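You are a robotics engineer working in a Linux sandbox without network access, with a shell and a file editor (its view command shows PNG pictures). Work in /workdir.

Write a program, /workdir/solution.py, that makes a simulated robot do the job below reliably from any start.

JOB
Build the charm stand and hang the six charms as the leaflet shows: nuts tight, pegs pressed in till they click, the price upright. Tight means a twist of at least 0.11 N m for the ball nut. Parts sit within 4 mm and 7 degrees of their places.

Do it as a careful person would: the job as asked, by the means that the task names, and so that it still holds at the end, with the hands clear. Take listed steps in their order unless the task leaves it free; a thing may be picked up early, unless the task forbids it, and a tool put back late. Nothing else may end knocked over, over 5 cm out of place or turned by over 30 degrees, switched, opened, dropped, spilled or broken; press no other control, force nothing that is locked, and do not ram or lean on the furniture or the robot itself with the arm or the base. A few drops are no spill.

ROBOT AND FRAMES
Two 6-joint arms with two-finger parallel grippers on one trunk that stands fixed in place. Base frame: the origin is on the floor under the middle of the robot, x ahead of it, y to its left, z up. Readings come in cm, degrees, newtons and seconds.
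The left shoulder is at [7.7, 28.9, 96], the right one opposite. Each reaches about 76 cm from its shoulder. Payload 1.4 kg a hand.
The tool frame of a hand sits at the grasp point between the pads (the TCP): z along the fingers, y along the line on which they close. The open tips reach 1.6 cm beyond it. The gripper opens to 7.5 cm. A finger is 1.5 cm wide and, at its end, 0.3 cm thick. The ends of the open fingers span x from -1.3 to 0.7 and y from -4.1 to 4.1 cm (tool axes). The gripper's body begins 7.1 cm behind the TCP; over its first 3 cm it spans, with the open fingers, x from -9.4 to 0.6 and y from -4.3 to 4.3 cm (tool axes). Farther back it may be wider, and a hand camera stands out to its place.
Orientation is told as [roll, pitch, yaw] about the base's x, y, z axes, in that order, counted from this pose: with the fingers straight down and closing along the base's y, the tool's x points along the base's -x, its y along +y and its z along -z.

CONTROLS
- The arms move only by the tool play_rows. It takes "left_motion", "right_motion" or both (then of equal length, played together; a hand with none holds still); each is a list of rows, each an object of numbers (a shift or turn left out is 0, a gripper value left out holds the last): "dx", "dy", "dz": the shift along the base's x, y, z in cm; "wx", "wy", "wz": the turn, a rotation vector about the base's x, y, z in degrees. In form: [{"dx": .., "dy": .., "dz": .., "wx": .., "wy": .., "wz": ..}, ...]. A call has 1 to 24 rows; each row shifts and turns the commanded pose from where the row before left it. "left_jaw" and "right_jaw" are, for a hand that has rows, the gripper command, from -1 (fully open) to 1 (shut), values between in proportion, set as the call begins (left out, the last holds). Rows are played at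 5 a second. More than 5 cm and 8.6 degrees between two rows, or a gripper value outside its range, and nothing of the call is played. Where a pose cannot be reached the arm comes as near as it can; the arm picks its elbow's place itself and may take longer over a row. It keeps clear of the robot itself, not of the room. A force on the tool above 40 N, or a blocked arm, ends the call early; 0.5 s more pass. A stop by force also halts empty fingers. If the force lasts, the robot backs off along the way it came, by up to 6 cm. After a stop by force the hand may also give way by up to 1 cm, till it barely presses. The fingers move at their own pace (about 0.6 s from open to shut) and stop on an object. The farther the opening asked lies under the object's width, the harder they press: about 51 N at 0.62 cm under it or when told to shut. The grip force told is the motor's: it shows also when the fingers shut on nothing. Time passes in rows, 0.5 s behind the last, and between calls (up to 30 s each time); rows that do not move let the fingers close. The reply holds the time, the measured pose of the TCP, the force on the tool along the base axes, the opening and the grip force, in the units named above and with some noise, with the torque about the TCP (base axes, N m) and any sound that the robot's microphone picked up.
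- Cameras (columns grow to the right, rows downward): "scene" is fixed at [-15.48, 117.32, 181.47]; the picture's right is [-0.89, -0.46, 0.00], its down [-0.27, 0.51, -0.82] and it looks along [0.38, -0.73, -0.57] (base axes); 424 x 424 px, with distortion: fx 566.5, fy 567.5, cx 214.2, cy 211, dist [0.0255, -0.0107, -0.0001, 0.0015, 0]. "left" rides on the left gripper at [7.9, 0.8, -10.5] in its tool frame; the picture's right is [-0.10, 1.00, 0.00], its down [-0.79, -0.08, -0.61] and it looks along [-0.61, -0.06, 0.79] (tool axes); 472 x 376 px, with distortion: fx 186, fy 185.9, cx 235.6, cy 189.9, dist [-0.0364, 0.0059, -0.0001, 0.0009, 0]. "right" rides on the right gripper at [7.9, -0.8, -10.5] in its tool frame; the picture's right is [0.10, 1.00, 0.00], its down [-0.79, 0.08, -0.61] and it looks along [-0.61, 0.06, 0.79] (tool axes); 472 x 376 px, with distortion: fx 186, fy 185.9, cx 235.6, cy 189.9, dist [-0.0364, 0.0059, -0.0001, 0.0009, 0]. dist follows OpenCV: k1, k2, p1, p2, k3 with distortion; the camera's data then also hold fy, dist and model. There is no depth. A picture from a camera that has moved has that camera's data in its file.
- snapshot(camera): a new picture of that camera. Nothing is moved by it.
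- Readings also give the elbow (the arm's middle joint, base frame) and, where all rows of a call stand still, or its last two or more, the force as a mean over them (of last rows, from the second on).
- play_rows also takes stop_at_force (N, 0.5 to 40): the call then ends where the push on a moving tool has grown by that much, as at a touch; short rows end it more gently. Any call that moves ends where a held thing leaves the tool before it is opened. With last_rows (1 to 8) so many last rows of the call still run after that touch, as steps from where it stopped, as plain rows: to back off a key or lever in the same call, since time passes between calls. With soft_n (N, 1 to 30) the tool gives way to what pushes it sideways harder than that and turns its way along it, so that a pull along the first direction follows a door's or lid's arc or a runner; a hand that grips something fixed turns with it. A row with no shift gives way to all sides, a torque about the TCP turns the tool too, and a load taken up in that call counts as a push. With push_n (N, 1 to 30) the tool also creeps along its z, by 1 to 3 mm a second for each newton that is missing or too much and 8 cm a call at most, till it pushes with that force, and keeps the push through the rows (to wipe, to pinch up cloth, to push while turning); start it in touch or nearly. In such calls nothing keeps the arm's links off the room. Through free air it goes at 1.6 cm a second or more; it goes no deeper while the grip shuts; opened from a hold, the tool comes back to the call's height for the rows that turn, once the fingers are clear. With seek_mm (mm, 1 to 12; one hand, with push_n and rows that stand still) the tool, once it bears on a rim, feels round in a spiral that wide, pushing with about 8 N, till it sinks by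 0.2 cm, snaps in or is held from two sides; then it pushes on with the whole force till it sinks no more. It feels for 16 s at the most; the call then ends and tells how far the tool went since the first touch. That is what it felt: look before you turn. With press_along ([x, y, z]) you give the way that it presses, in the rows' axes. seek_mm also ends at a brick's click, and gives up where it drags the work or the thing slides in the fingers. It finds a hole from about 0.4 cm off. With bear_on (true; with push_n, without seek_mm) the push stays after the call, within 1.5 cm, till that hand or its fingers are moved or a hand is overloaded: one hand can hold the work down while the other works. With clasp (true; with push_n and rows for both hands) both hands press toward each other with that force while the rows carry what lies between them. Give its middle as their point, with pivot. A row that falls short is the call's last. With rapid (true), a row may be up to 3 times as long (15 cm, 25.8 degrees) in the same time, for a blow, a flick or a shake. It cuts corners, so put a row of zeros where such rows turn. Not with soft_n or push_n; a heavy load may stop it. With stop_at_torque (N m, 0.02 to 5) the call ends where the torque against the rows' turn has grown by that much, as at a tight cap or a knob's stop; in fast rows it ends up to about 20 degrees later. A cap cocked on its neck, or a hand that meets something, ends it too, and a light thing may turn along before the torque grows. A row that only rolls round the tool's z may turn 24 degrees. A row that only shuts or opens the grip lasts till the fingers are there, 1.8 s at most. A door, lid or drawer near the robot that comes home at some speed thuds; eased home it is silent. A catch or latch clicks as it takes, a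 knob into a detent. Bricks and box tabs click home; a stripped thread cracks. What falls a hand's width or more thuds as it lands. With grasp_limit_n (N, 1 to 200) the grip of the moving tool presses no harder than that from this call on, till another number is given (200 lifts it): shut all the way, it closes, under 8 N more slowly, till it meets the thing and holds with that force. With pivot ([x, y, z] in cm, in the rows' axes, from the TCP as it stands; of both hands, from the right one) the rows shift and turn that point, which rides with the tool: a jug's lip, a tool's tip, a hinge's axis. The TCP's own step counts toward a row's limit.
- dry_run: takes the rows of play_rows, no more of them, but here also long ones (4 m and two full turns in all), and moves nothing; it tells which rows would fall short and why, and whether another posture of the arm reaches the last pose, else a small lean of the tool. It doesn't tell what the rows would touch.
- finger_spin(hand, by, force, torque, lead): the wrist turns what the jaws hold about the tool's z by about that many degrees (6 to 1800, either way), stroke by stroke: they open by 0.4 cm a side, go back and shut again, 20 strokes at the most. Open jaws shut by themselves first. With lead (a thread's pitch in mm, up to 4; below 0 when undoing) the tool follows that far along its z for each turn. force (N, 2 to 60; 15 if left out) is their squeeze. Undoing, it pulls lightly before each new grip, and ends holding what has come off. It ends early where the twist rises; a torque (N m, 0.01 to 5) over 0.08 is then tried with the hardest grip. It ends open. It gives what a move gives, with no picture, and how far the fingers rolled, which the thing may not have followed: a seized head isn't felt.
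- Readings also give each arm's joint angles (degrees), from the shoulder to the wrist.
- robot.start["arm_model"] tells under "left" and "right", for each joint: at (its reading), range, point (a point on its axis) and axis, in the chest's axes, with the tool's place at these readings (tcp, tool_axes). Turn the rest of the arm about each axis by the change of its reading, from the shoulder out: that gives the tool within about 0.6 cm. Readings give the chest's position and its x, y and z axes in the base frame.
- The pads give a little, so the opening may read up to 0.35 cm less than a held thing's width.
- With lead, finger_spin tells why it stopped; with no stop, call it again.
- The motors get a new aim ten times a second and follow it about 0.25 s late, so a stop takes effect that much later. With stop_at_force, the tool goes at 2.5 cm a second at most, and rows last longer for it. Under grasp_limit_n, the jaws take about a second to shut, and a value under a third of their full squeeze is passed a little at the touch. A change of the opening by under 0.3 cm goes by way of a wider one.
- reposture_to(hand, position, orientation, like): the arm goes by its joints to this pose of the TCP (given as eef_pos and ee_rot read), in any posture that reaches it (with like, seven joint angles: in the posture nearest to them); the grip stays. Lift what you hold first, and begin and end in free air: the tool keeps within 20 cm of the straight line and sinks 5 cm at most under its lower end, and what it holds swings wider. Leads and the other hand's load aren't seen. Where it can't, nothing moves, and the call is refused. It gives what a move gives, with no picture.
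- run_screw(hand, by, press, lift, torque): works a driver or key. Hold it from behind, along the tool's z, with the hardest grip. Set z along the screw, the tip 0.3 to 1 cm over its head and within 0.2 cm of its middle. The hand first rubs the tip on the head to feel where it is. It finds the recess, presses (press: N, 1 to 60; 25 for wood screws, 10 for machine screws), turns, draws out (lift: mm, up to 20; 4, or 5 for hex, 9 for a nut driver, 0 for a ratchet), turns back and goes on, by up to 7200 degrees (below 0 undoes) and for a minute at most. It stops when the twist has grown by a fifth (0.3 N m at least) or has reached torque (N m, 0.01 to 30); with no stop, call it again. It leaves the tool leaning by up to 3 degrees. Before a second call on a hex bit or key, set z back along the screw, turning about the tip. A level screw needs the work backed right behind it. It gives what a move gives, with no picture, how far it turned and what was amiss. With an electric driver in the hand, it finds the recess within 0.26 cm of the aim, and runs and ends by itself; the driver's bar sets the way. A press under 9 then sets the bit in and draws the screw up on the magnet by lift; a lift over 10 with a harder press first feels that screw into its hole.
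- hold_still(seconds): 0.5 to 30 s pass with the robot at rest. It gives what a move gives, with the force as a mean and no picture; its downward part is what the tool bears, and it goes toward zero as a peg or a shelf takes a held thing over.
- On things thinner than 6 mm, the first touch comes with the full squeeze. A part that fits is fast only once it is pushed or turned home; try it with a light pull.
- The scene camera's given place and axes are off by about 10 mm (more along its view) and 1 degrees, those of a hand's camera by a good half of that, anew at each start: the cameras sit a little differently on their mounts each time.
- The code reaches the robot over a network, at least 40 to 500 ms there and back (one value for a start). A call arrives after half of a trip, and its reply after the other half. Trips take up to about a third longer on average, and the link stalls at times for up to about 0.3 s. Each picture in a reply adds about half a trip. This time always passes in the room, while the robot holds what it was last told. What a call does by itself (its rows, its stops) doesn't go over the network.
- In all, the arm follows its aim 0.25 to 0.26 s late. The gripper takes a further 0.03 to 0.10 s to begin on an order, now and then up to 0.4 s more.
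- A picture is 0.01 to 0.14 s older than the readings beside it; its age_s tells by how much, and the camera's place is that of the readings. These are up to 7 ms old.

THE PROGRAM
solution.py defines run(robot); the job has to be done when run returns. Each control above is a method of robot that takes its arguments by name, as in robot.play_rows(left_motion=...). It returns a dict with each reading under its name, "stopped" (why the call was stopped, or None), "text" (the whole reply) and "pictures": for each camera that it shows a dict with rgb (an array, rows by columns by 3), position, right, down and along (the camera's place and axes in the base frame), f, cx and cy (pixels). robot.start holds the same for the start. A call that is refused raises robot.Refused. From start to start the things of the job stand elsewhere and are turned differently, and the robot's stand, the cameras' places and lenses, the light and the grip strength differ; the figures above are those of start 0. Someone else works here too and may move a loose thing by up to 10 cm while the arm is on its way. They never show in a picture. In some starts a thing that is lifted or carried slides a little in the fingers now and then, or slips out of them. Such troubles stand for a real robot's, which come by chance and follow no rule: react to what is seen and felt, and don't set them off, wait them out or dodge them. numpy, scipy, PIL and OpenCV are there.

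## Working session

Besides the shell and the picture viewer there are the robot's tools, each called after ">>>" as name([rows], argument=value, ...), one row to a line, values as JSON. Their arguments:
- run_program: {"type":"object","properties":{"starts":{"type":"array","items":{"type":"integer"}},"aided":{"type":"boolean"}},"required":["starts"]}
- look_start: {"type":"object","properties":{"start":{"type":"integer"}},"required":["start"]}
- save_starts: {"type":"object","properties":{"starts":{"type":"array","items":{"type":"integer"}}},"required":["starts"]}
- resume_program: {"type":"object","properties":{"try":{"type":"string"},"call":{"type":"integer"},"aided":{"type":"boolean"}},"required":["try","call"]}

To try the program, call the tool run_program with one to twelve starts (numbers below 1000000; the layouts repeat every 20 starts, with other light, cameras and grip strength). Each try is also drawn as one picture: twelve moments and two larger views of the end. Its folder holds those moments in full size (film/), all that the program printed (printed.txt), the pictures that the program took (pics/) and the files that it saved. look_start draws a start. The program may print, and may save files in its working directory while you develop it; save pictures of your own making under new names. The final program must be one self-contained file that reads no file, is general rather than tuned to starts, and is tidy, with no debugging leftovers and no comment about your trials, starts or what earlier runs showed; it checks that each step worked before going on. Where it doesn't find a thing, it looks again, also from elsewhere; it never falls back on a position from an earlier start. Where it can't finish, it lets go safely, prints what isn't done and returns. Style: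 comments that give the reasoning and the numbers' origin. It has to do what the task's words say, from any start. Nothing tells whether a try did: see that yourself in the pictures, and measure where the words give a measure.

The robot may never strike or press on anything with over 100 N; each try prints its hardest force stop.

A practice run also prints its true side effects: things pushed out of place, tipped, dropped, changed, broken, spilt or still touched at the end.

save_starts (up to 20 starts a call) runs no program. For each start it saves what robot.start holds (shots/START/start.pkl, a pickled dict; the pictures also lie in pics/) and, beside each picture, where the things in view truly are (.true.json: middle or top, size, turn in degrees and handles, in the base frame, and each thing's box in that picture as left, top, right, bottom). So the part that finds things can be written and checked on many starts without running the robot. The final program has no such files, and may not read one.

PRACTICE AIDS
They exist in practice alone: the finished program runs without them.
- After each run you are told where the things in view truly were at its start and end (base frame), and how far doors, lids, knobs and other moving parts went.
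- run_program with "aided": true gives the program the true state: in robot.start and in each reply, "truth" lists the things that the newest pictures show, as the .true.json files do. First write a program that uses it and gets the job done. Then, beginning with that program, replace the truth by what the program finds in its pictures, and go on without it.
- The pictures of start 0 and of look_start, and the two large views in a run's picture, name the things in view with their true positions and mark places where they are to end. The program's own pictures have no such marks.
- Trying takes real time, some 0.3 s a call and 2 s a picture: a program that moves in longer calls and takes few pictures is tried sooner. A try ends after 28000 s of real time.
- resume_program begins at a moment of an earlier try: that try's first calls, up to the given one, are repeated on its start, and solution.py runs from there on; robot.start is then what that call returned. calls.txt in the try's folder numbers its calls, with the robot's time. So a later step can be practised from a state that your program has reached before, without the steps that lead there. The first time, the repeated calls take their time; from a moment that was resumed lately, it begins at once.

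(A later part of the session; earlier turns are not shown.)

```bash
cd /workdir; ls; wc -l src/*.py; cat solution.py; ls runs | tail -20
```

```text
dev
pics
runs
shots
solution.py
src
start0
v
  158 src/10_geometry.py
  142 src/20_shapes.py
  140 src/30_parts.py
  481 src/40_vision.py
   81 src/45_finding.py
  211 src/50_arms.py
  128 src/55_routes.py
  149 src/60_grips.py
   99 src/65_looking.py
   76 src/70_handling.py
  185 src/75_fitting.py
 1850 total
import sys; sys.path.insert(0,'/workdir/dev')
from built import *
@guarded
def run(robot):
    K=begin(robot,Fitting); K.survey(); save(K,'survey')
    for n,seat in(('post 0',post_seat(1)),('post 1',post_seat(-1)),('rail',rail_seat('post 0','post 1'))):
        for h in HANDS: K.park(h)
        hold=K.fetch(n,seat); save(K,'has'+n[-1]); K.press_home(n,seat,K.enter(n,seat),3); K.let_go(n,seat,hold); log(truth('post'),truth('plinth'),truth('rail'))
    for h in HANDS: K.park(h)
    save(K,'frame')
009_start14
010_start14
010_start7
011_start0
011_start15
011_start3
012_start0
012_start14
012_start7
013_start0
013_start14
013_start2
014_start13
014_start2
015_start0
015_start2
015_start7
016_start0
016_start2
016_start7
```

```bash
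cd /workdir; cat src/10_geometry.py src/20_shapes.py src/30_parts.py
```

```text
import itertools
import math
from collections import namedtuple

import cv2
import numpy as np
from scipy.optimize import linear_sum_assignment
from scipy.sparse.csgraph import dijkstra
from scipy.spatial import ConvexHull
from scipy.spatial.transform import Rotation

cv2.setNumThreads(1)

# ---------------------------------------------------------------- geometry
# Lengths are cm and angles degrees. A pose is a 4 x 4 matrix.

X, Y, Z = np.eye(3)
DOWN = np.diag([-1.0, 1.0, -1.0])  # the tool's axes at roll = pitch = yaw = 0
HANDS = ("left", "right")
SIDE = {"left": 1, "right": -1}
OTHER = {"left": "right", "right": "left"}
TABLE = 74.0  # height of the table top, triangulated with the hand cameras


def norm(v):
    return float(np.linalg.norm(v))


def unit(v):
    v = np.asarray(v, float)
    return v / np.maximum(np.linalg.norm(v, axis=-1, keepdims=True), 1e-12)


def rot(v):
    """The turn that a rotation vector stands for."""
    return cv2.Rodrigues(np.radians(np.asarray(v, float)))[0]


def rotvec(R):
    return Rotation.from_matrix(R[:3, :3]).as_rotvec(degrees=True)


def pose(p=(0, 0, 0), R=None):
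    T = np.eye(4)
    T[:3, 3] = p
    if R is not None:
        T[:3, :3] = R
    return T


def inv(T):
    return pose(-T[:3, :3].T @ T[:3, 3], T[:3, :3].T)


def apply(T, P):
    return np.asarray(P, float) @ T[:3, :3].T + T[:3, 3]


def shifted(T, d):
    return pose(T[:3, 3] + d, T[:3, :3])


def turned(T, w, about):
    """T turned by the rotation vector w round a point."""
    R = rot(w)
    return pose(R @ (T[:3, 3] - about) + about, R @ T[:3, :3])


def between(A, B, s):
    """The pose at the share s of the straight way from A to B."""
    w = rotvec(B[:3, :3] @ A[:3, :3].T)
    return pose(A[:3, 3] + s * (B[:3, 3] - A[:3, 3]), rot(s * w) @ A[:3, :3])


def gap(A, B):
    """Distance and angle between two poses."""
    return norm(A[:3, 3] - B[:3, 3]), norm(rotvec(A[:3, :3] @ B[:3, :3].T))


def heading(T):
    return math.degrees(math.atan2(T[1, 0] - T[0, 1], T[0, 0] + T[1, 1]))


def wrap(angle, period=360.0):
    return (angle + period / 2) % period - period / 2


def flat(x, y, yaw, z=TABLE):
    return pose([x, y, z], rot([0, 0, yaw]))


def tool(p, yaw=0.0, lean=0.0, roll=0.0):
    """A tool pose whose fingers lean from straight down towards the heading yaw."""
    return pose(p, rot([0, 0, yaw]) @ rot([0, -lean, 0]) @ DOWN @ rot([0, 0, roll]))


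# ---------------------------------------------------------------- kinematics
# Link lengths and ranges are those of robot.start["arm_model"]. Its third joint
# is a dummy and is left out, so a posture has six angles.

UPPER, FORE, BEND = 26.4, 25.224, 13.76  # the elbow is straight at a reading of BEND
WRIST, HAND, CRANK = 7.4, 16.63, 4.4     # the TCP lies CRANK beside the roll axis
# The ranges that are used: the shoulder leans back only so far that the elbow stays over
# the robot's own stand, and the elbow stays short of straight.
JOINT_MIN = np.array([-85.0, -35, BEND + 8, -86, 6, -116])
JOINT_MAX = np.array([100.0, 116, 165, 86, 174, 116])


def arm_base(hand):
    return np.array([6.0, 30.0 * SIDE[hand], 96.0])


def posture(hand, T):
    """Joint angles for a tool pose, or for each of an array of them. Beyond reach the elbow is straight."""
    s = SIDE[hand]
    x, y, z, p = (np.moveaxis(T[..., :3, i], -1, 0) for i in range(4))
    w = ((p - HAND * z - CRANK * x).T - arm_base(hand)).T
    az = np.arctan2(w[1], w[0])
    ca, sa = np.cos(az), np.sin(az)
    lean = np.arctan2(z[0] * ca + z[1] * sa, -z[2])
    side = np.arcsin(np.clip(z[1] * ca - z[0] * sa, -1, 1))
    r = np.hypot(w[0], w[1]) - 2.0 - WRIST * np.sin(lean)
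    h = w[2] + WRIST * np.cos(lean)
    elbow = np.arccos(np.clip((r * r + h * h - UPPER ** 2 - FORE ** 2) / (2 * UPPER * FORE), -1, 1))
    shoulder = np.arctan2(r, h) - np.arctan2(FORE * np.sin(elbow), UPPER + FORE * np.cos(elbow))
    axis5 = np.array([np.cos(lean) * ca, np.cos(lean) * sa, np.sin(lean)])
    roll = np.arctan2((y * axis5).sum(0), -(x * axis5).sum(0))
    q = np.degrees(np.stack([-s * az, shoulder, elbow, -lean - shoulder - elbow, s * side, -s * roll], -1))
    return q + [0, 0, BEND, 180 - BEND, 90, 0]


def leeway(q):
    """How far a posture, or each of many, is from the nearest end of a joint's range."""
    return np.minimum(q - JOINT_MIN, JOINT_MAX - q).min(-1)


def chain(hand, q):
    """The tool's pose at a posture, and a point and the direction of each joint's axis."""
    s = SIDE[hand]
    lean = 180 - q[1] - q[2] - q[3]
    a, b = math.radians(q[1]), math.radians(q[1] + q[2] - BEND)
    swing = rot([0, 0, -s * q[0]])
    out, across = swing[:, 0], swing[:, 1]
    leaned = swing @ rot([0, -lean, 0])
    R = leaned @ rot([s * (q[4] - 90), 0, 0]) @ DOWN @ rot([0, 0, -s * q[5]])
    shoulder = arm_base(hand) + 2.0 * out
    elbow = shoulder + UPPER * (math.sin(a) * out + math.cos(a) * Z)
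    wrist = elbow + FORE * (math.sin(b) * out + math.cos(b) * Z)
    cross = wrist - WRIST * leaned[:, 2]
    T = pose(cross + HAND * R[:, 2] + CRANK * R[:, 0], R)
    points = np.array([arm_base(hand), shoulder, elbow, wrist, cross, cross])
    return T, points, np.array([-s * Z, across, across, across, s * leaned[:, 0], -s * R[:, 2]])


def jacobian(hand, q):
    """Shift (cm) and turn (degrees) of the tool, in base axes, per degree of each joint."""
    T, points, axes = chain(hand, q)
    return np.vstack([np.radians(np.cross(axes, T[:3, 3] - points)).T, axes.T])
# ---------------------------------------------------------------- shapes

OUTLINE, CREASE, HOLE = 0, 1, 2  # kinds of edge


class Shape:
    """A part as its edges, for the pictures, and as convex solids, for hiding and collisions."""

    def __init__(self):
        self.sharp = np.zeros((0, 16))  # point, tangent, two face normals, length, material, hole?, crease?
        self.lathes = []
        self.solids = []
        self.skin = np.zeros((0, 3))    # points all over the surface
        self.corners = np.zeros((0, 3))

    def line(self, P, D, n1, n2, length, material, hole=False, crease=True):
        columns = [np.broadcast_to(v, P.shape) for v in (P, D, n1, n2)]
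        extra = np.broadcast_to([length, material, hole, crease], (len(P), 4))
        self.sharp = np.vstack([self.sharp, np.hstack(columns + [extra])])

    def straight(self, a, b, n1, n2, material, hole=False, crease=True):
        n = int(np.clip(norm(b - a) / 0.12, 2, 70))
        s = (np.arange(n)[:, None] + 1.0) / (n + 1)
        self.line(a + s * (b - a), unit(b - a), n1, n2, norm(b - a) / n, material, hole, crease)

    def solid(self, corners, opaque=True, spacing=0.7):
        corners = np.asarray(corners, float)
        hull = ConvexHull(corners)
        middle = (corners.min(0) + corners.max(0)) / 2
        radius = np.linalg.norm(corners - middle, axis=1).max()
        self.solids.append((np.unique(hull.equations.round(4), axis=0), middle, radius, opaque))
        self.corners = np.vstack([self.corners, corners[hull.vertices]])
        points = [corners]
        for a, b, c in corners[hull.simplices]:
            n = math.ceil(max(norm(a - b), norm(b - c), norm(c - a)) / spacing)
            i, j = np.nonzero(np.add.outer(np.arange(n + 1), np.arange(n + 1)) <= n)
            points.append(a + np.outer(i / n, b - a) + np.outer(j / n, c - a))
        points = np.vstack(points)
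        first = np.unique(np.round(points / spacing), axis=0, return_index=True)[1]
        self.skin = np.vstack([self.skin, points[np.union1d(first, hull.vertices)]])
        return self

    def prism(self, outline, x0, x1, material, opaque=True):
        """An outline of (y, z) points, anticlockwise, drawn out along x."""
        pts = np.array([[0.0, y, z] for y, z in outline])
        normals = unit(np.cross(np.roll(pts, -1, 0) - pts, X))
        for a, b, n, before in zip(pts, np.roll(pts, -1, 0), normals, np.roll(normals, 1, 0)):
            self.straight(a + x0 * X, b + x0 * X, n, -X, material)
            self.straight(a + x1 * X, b + x1 * X, n, X, material)
            if np.cross(before, n)[0] > 0:
                self.straight(a + x0 * X, a + x1 * X, before, n, material, crease=before @ n < 0.5)
        return self.solid(np.vstack([pts + x0 * X, pts + x1 * X]), opaque)

    def box(self, lo, hi, material):
        corners = [(lo[1], lo[2]), (hi[1], lo[2]), (hi[1], hi[2]), (lo[1], hi[2])]
        return self.prism(corners, lo[0], hi[0], material)

    def slot(self, middle, dx, dy, material):
        """A rectangular opening in a top face."""
        m, a, b = np.asarray(middle, float), X * dx / 2, Y * dy / 2
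        for out, along in ((a, b), (-a, b), (b, a), (-b, a)):
            self.straight(m + out - along, m + out + along, Z, unit(out), material, hole=True)
        return self

    def bore(self, middle, normal, radius, material):
        """A round opening in a face."""
        out, along = circle(normal, 20)
        self.line(np.asarray(middle) + radius * out, along, normal, out, math.pi * radius / 10, material, hole=True)
        return self

    def lathe(self, origin, axis, profile, material, ends=(True, True)):
        """A convex turned piece; the profile is (height, radius) points along the axis.

        An end that is False joins another piece and has no rim of its own."""
        origin, profile = np.asarray(origin, float), np.asarray(profile, float)
        out, along = circle(axis, 28)
        steps = np.diff(profile, axis=0)
        slopes = np.vstack([[-1, 0], unit(steps[:, ::-1] * [-1, 1]), [1, 0]])
        rims = [ends[0]] + [True] * (len(profile) - 2) + [ends[1]]
        for (h, r), a, b, rim in zip(profile, slopes, slopes[1:], rims):
            if rim:
                self.line(origin + h * axis + r * out, along, a[0] * axis + a[1] * out, b[0] * axis + b[1] * out,
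                          math.pi * r / 14, material, crease=False)
        rows = []
        for start, step, slope in zip(profile, steps, slopes[1:]):
            n = max(1, round(norm(step) / 0.12))
            rows += [[*(start + step * (i + 0.5) / n), *slope, norm(step) / n] for i in range(n)]
        self.lathes.append((origin, axis, np.array(rows), material))
        return self.solid(np.vstack([origin + h * axis + r * circle(axis, 8)[0] for h, r in profile]))

    def edges(self, eye):
        """Rows of point, tangent, outward direction, length, material and kind, as seen from eye."""
        S = self.sharp
        view = unit(eye - S[:, :3])
        a, b = (S[:, 6:9] * view).sum(1), (S[:, 9:12] * view).sum(1)
        hole = S[:, 14] > 0
        outline = ~hole & (a * b < 0)
        crease = ~hole & (np.minimum(a, b) > 0.15) & (S[:, 15] > 0)
        keep = outline | crease | (hole & (a > 0.15))
        out = np.where(outline[:, None], S[:, 6:9] * np.abs(b)[:, None] + S[:, 9:12] * np.abs(a)[:, None],
                       S[:, 9:12] - S[:, 6:9] * crease[:, None])
        kind = np.where(hole, HOLE, np.where(outline, OUTLINE, CREASE))
        found = [np.column_stack([S[:, :6], unit(out), S[:, 12:14], kind])[keep]]
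        for origin, axis, rows, material in self.lathes:
            height = (eye - origin) @ axis
            u = eye - origin - height * axis
            h, r, nh, nr, length = rows.T
            cos = (nr * r - nh * (height - h)) / np.maximum(nr * norm(u), 1e-9)
            seen = np.abs(cos) < 0.98
            u = unit(u)
            v = np.cross(axis, u)
            h, r, nh, nr, length, cos = (c[seen, None] for c in (h, r, nh, nr, length, cos))
            for sign in (1, -1):
                radial = cos * u + sign * np.sqrt(1 - cos ** 2) * v
                found.append(np.hstack([origin + h * axis + r * radial, nr * axis - nh * radial,
                                        nh * axis + nr * radial, length, 0 * h + material, 0 * h + OUTLINE]))
        return np.vstack(found)


def circle(axis, n):
    """n directions round an axis, and the tangents there."""
    u = unit(np.cross(axis, Y if abs(axis[1]) < 0.9 else X))
    v = np.cross(axis, u)
    t = np.arange(n)[:, None] * 2 * math.pi / n
    return np.cos(t) * u + np.sin(t) * v, np.cos(t) * v - np.sin(t) * u


def cuboid(lo, hi):
    return np.array(list(itertools.product(*zip(lo, hi))), float)


def blocked(eye, P, planes, grow):
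    """Which of the sight lines from eye to the points P pass through a convex solid."""
    way = P - eye
    slope = way @ planes[:, :3].T
    depth = planes[:, :3] @ eye + planes[:, 3] - grow
    t = -depth / np.where(np.abs(slope) < 1e-9, 1e-9, slope)
    enter = np.where(slope <= -1e-9, t, 0.0).max(1)
    leave = np.where(slope > -1e-9, t, np.inf).min(1)
    return np.maximum(enter, 0) < np.minimum(leave, 1 - 0.1 / np.linalg.norm(way, axis=1))


# ---------------------------------------------------------------- the kit
# The sizes come from fitting these shapes to close pictures of the parts. A part's x
# points to the back of the stand, its y to the left as seen from the front, its z up.

# A material's colour is (log R/G, log G/B) relative to the table's, how far that may stray
# along and across its hue, and the range of its lightness (log G) relative to the table's.
COLOURS = {
    "walnut": (0.26, 0.20, 0.13, 0.055, -1.9, -0.40),
    "oak": (0.18, 0.27, 0.11, 0.040, -1.6, 0.25),
    "birch": (0.125, 0.225, 0.10, 0.040, -1.3, 0.25),
    "teal": (-0.52, 0.07, 0.25, 0.090, -1.2, 0.30),
    "star": (0.21, 0.95, 0.48, 0.110, -1.3, 0.30),
    "flower": (0.44, -0.08, 0.20, 0.085, -1.5, 0.10),
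    "cloud": (-0.28, -0.35, 0.27, 0.110, -1.7, 0.10),
    "butterfly": (0.31, -0.36, 0.24, 0.110, -2.0, -0.20),
    "tree": (-0.28, 0.56, 0.30, 0.120, -1.5, 0.10),
    "house": (0.78, 0.21, 0.32, 0.090, -2.0, -0.30),
    "black": (0.03, 0.04, 0.20, 0.130, -4.0, -0.90),
    "white": (0.03, 0.05, 0.14, 0.070, -3.0, 0.60),
    "steel": (0.01, 0.01, 0.16, 0.090, -3.0, 0.60),
}
M = {name: i for i, name in enumerate(COLOURS)}
PALETTE = np.array(list(COLOURS.values()), np.float32)
CHARMS = ("star", "flower", "cloud", "butterfly", "tree", "house")  # the leaflet's order, from the left

PLINTH_TOP, POST_X, POST_Y, SLOT_X, SLOT_DEPTH = 1.8, 2.2, 14.2, -3.43, 1.1
TENON, POST, STUD = 1.6, 12.5, 3.3            # lengths of a post's three pieces
RAIL_HEIGHT, PEG_PITCH, PEG_Z, DOWEL_Y = 2.4, 4.6, 1.3, 4.6
PIN, PEG_END = 1.15, -4.85                    # a peg's ends, from its shoulder
DOWEL, HEADER_HEIGHT, RING = 1.5, 4.5, 1.4    # RING is the outer radius of a charm's ring
RING_HEIGHT = {"star": 5.6, "flower": 5.6, "cloud": 4.8, "butterfly": 5.5, "tree": 5.5, "house": 5.5}
CHARM_SLOTS = [(x, y) for x in (-9.0, 0.0, 9.0) for y in (2.8, -2.8)]
WEIGHT = {"post": 0.45, "rail": 0.9, "header": 0.35, "price": 0.1}  # newtons, from the arm's sag


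def kind_of(name):
    return "charm" if name in CHARMS else name.split()[0]


def peg_y(i):
    return (2.5 - i) * PEG_PITCH


def lobes(circles, middle):
    """The outline of overlapping (y, z, radius) circles, all round a point within them."""
    t = np.radians(np.arange(0, 360, 10))
    rays = np.column_stack([np.cos(t), np.sin(t)])
    c = np.array(circles)
    along = rays @ (c[:, :2] - middle).T
    square = along ** 2 - ((c[:, :2] - middle) ** 2).sum(1) + c[:, 2] ** 2
    return middle + rays * np.where(square > 0, along + np.sqrt(np.abs(square)), 0).max(1)[:, None]


def mirrored(half):
    """A whole outline from its side with y > 0, given from the bottom to the apex."""
    return half + [(-y, z) for y, z in half[-2::-1]]


def charm_outlines():
    fifths = np.radians(np.arange(90, 450, 36))
    star = [(r * math.cos(t), -3.48 + r * math.sin(t)) for t, r in zip(fifths, itertools.cycle((1.68, 0.75)))]
    petals = [(1.05 * math.cos(t), -3.45 + 1.05 * math.sin(t), 0.6) for t in fifths[::2]]
    wings = [(s * y, z, r) for s in (1, -1) for y, z, r in ((0.78, -2.7, 0.82), (0.65, -4.15, 0.65))]
    puffs = [(0.9, -3.4, 0.7), (-0.9, -3.4, 0.7), (0, -2.7, 0.9), (0, -3.4, 0.7)]
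    return {"star": star,
            "flower": lobes(petals + [(0, -3.45, 0.9)], np.array([0, -3.45])),
            "cloud": lobes(puffs, np.array([0, -3.2])),
            "butterfly": lobes(wings + [(0, -3.3, 0.8)], np.array([0, -3.3])),
            "tree": mirrored([(1.6, -4.8), (0.75, -3.6), (1.2, -3.6), (0, -1.8)]),
            "house": mirrored([(1.25, -4.8), (1.25, -3.4), (1.6, -3.4), (0, -1.8)])}


def kit_shapes():
    walnut, oak, birch = M["walnut"], M["oak"], M["birch"]
    origin = np.zeros(3)
    plinth = Shape().box((-5, -16.2, 0), (5, 16.2, PLINTH_TOP), walnut).slot((SLOT_X, 0, PLINTH_TOP), 0.6, 6.13, walnut)
    rail = Shape().box((-0.9, -16, 0), (0.9, 16, RAIL_HEIGHT), oak)
    header = Shape().box((-0.5, -6.2, 0), (0.5, 6.2, HEADER_HEIGHT), M["teal"])
    for s in (1, -1):
        plinth.slot((POST_X, s * POST_Y, PLINTH_TOP), 1.23, 1.23, walnut)
        rail.bore((0, s * POST_Y, RAIL_HEIGHT), Z, 0.32, oak).bore((0, s * DOWEL_Y, RAIL_HEIGHT), Z, 0.31, oak)
        header.lathe((0, s * DOWEL_Y, 0), Z, [(-DOWEL, 0.28), (0, 0.28)], walnut, (True, False))
    for i in range(6):
        rail.bore((-0.9, peg_y(i), PEG_Z), -X, 0.3, oak)
    post = Shape().box((-0.9, -0.9, 0), (0.9, 0.9, POST), M["white"]).box((-0.57, -0.57, -TENON), (0.57, 0.57, 0), oak)
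    post.lathe(origin, Z, [(POST, 0.28), (POST + STUD, 0.28)], M["steel"], (False, True))
    peg = Shape().lathe(origin, X, [(0, 0.28), (PIN - 0.1, 0.28), (PIN, 0.2)], walnut, (False, True))
    peg.lathe(origin, X, [(-3.0, 0.44), (0, 0.44)], walnut, (False, True))
    peg.lathe(origin, X, [(PEG_END, 0.47), (-4.5, 0.7), (-4.1, 0.7), (-3.0, 0.44)], walnut, (True, False))
    ball = [(1.1 + 1.3 * math.sin(a), 1.3 * math.cos(a)) for a in np.radians(np.linspace(-57.8, 67.4, 8))]
    charm_rack = Shape().box((-11, -5.5, 0), (11, 5.5, 2.0), birch)
    for x, y in CHARM_SLOTS:
        charm_rack.slot((x, y, 2.0), 1.0, 3.5, birch)
    shapes = {"plinth": plinth, "rail": rail, "header": header, "post": post, "peg": peg, "charm rack": charm_rack,
              "nut": Shape().lathe(origin, Z, ball, walnut),
              "price": Shape().box((-0.25, -3, 0), (0.25, 3, 4.8), M["black"]),
              "kit rack": Shape().box((-2, -6.4, 0), (18.5, 6.4, 2.4), birch),
              "peg rack": Shape().box((-1.23, -12.5, 0), (1.23, 12.5, 1.35), birch)}
    hoop = circle(X, 10)[0] * RING
    for name, outline in charm_outlines().items():
        shapes[name] = Shape().prism(outline, -0.4, 0.4, M[name], opaque=False)
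        shapes[name].solid(cuboid((-0.4, -0.6, -4.0), (0.4, 0.6, -2.9)))
        shapes[name].solid(np.vstack([hoop - 0.12 * X, hoop + 0.12 * X]), opaque=False)
    return shapes


# What each rack holds, and where. The charms' slots are told apart by colour.
RACKS = {"kit rack": {"price": (0, 0, 1.3), "header": (8, 0, 2.4), "post 0": (16.5, 3.5, 2.4), "post 1": (16.5, -3.5, 2.4)},
         "peg rack": {f"peg {i}": (2.19, (2.5 - i) * 4.2, 1.86) for i in range(6)}}

# A finger's two edges that stand out against the room in its own camera's picture, from
# the tip back, with y counted outward from the pad.
FINGER_OUTER = [(0.67, 0.12, 1.67), (0.67, 0.43, 0.01), (0.73, 0.67, -1.49), (0.74, 1.63, -3.79)]
FINGER_INNER = [(-0.33, 0.02, 1.78), (-1.79, 0.0, 0.13), (-4.1, 0.16, -2.49)]


def finger_shape(s):
    """The finger on the side s of the tool's y: a triangular plate that thins towards its tip."""
    def layers(*rows):
        return [(x, s * y, z) for z, back, inner, outer in rows for x in (back, 0.7) for y in (inner, outer)]

    shape = Shape().solid(layers((1.7, -0.4, 0, 0.2), (-1.5, -3.25, 0.05, 0.75)), spacing=0.45)
    shape.solid(layers((-1.5, -3.25, 0.05, 0.75), (-3, -4.9, 0.15, 1.4)))
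    shape.solid(layers((-3, -4.9, 0.15, 1.4), (-4.5, -9.4, 0.2, 2.3), (-6, -9.4, 0.2, 2.6)), spacing=1.0)
    for edge, out in ((FINGER_OUTER, s * Y), (FINGER_INNER, -s * Y)):
        points = np.array(edge) * [1, s, 1]
            shape.straight(a, b, out + 3 * X - 3 * Z, out - 3 * X + 3 * Z, M["black"])
    return shape


def palm_shape():
    """The gripper's slides and motor, and the hand camera on its stalk."""
    ring = circle(Z, 10)[0] * 3.0 - CRANK * X
    shape = Shape().solid(cuboid((-9.4, -4.6, -8.3), (0.6, 4.6, -5.8)), spacing=1.1)
    shape.solid(np.vstack([ring - 8.3 * Z, ring - 20 * Z]), spacing=1.4)
    shape.solid(cuboid((6.8, -2.0, -12.6), (9.6, 2.0, -9.7)), opaque=False, spacing=1.1)
    return shape.solid(cuboid((-1.5, -1, -11.6), (6.8, 1, -10.6)), opaque=False, spacing=1.1)
```

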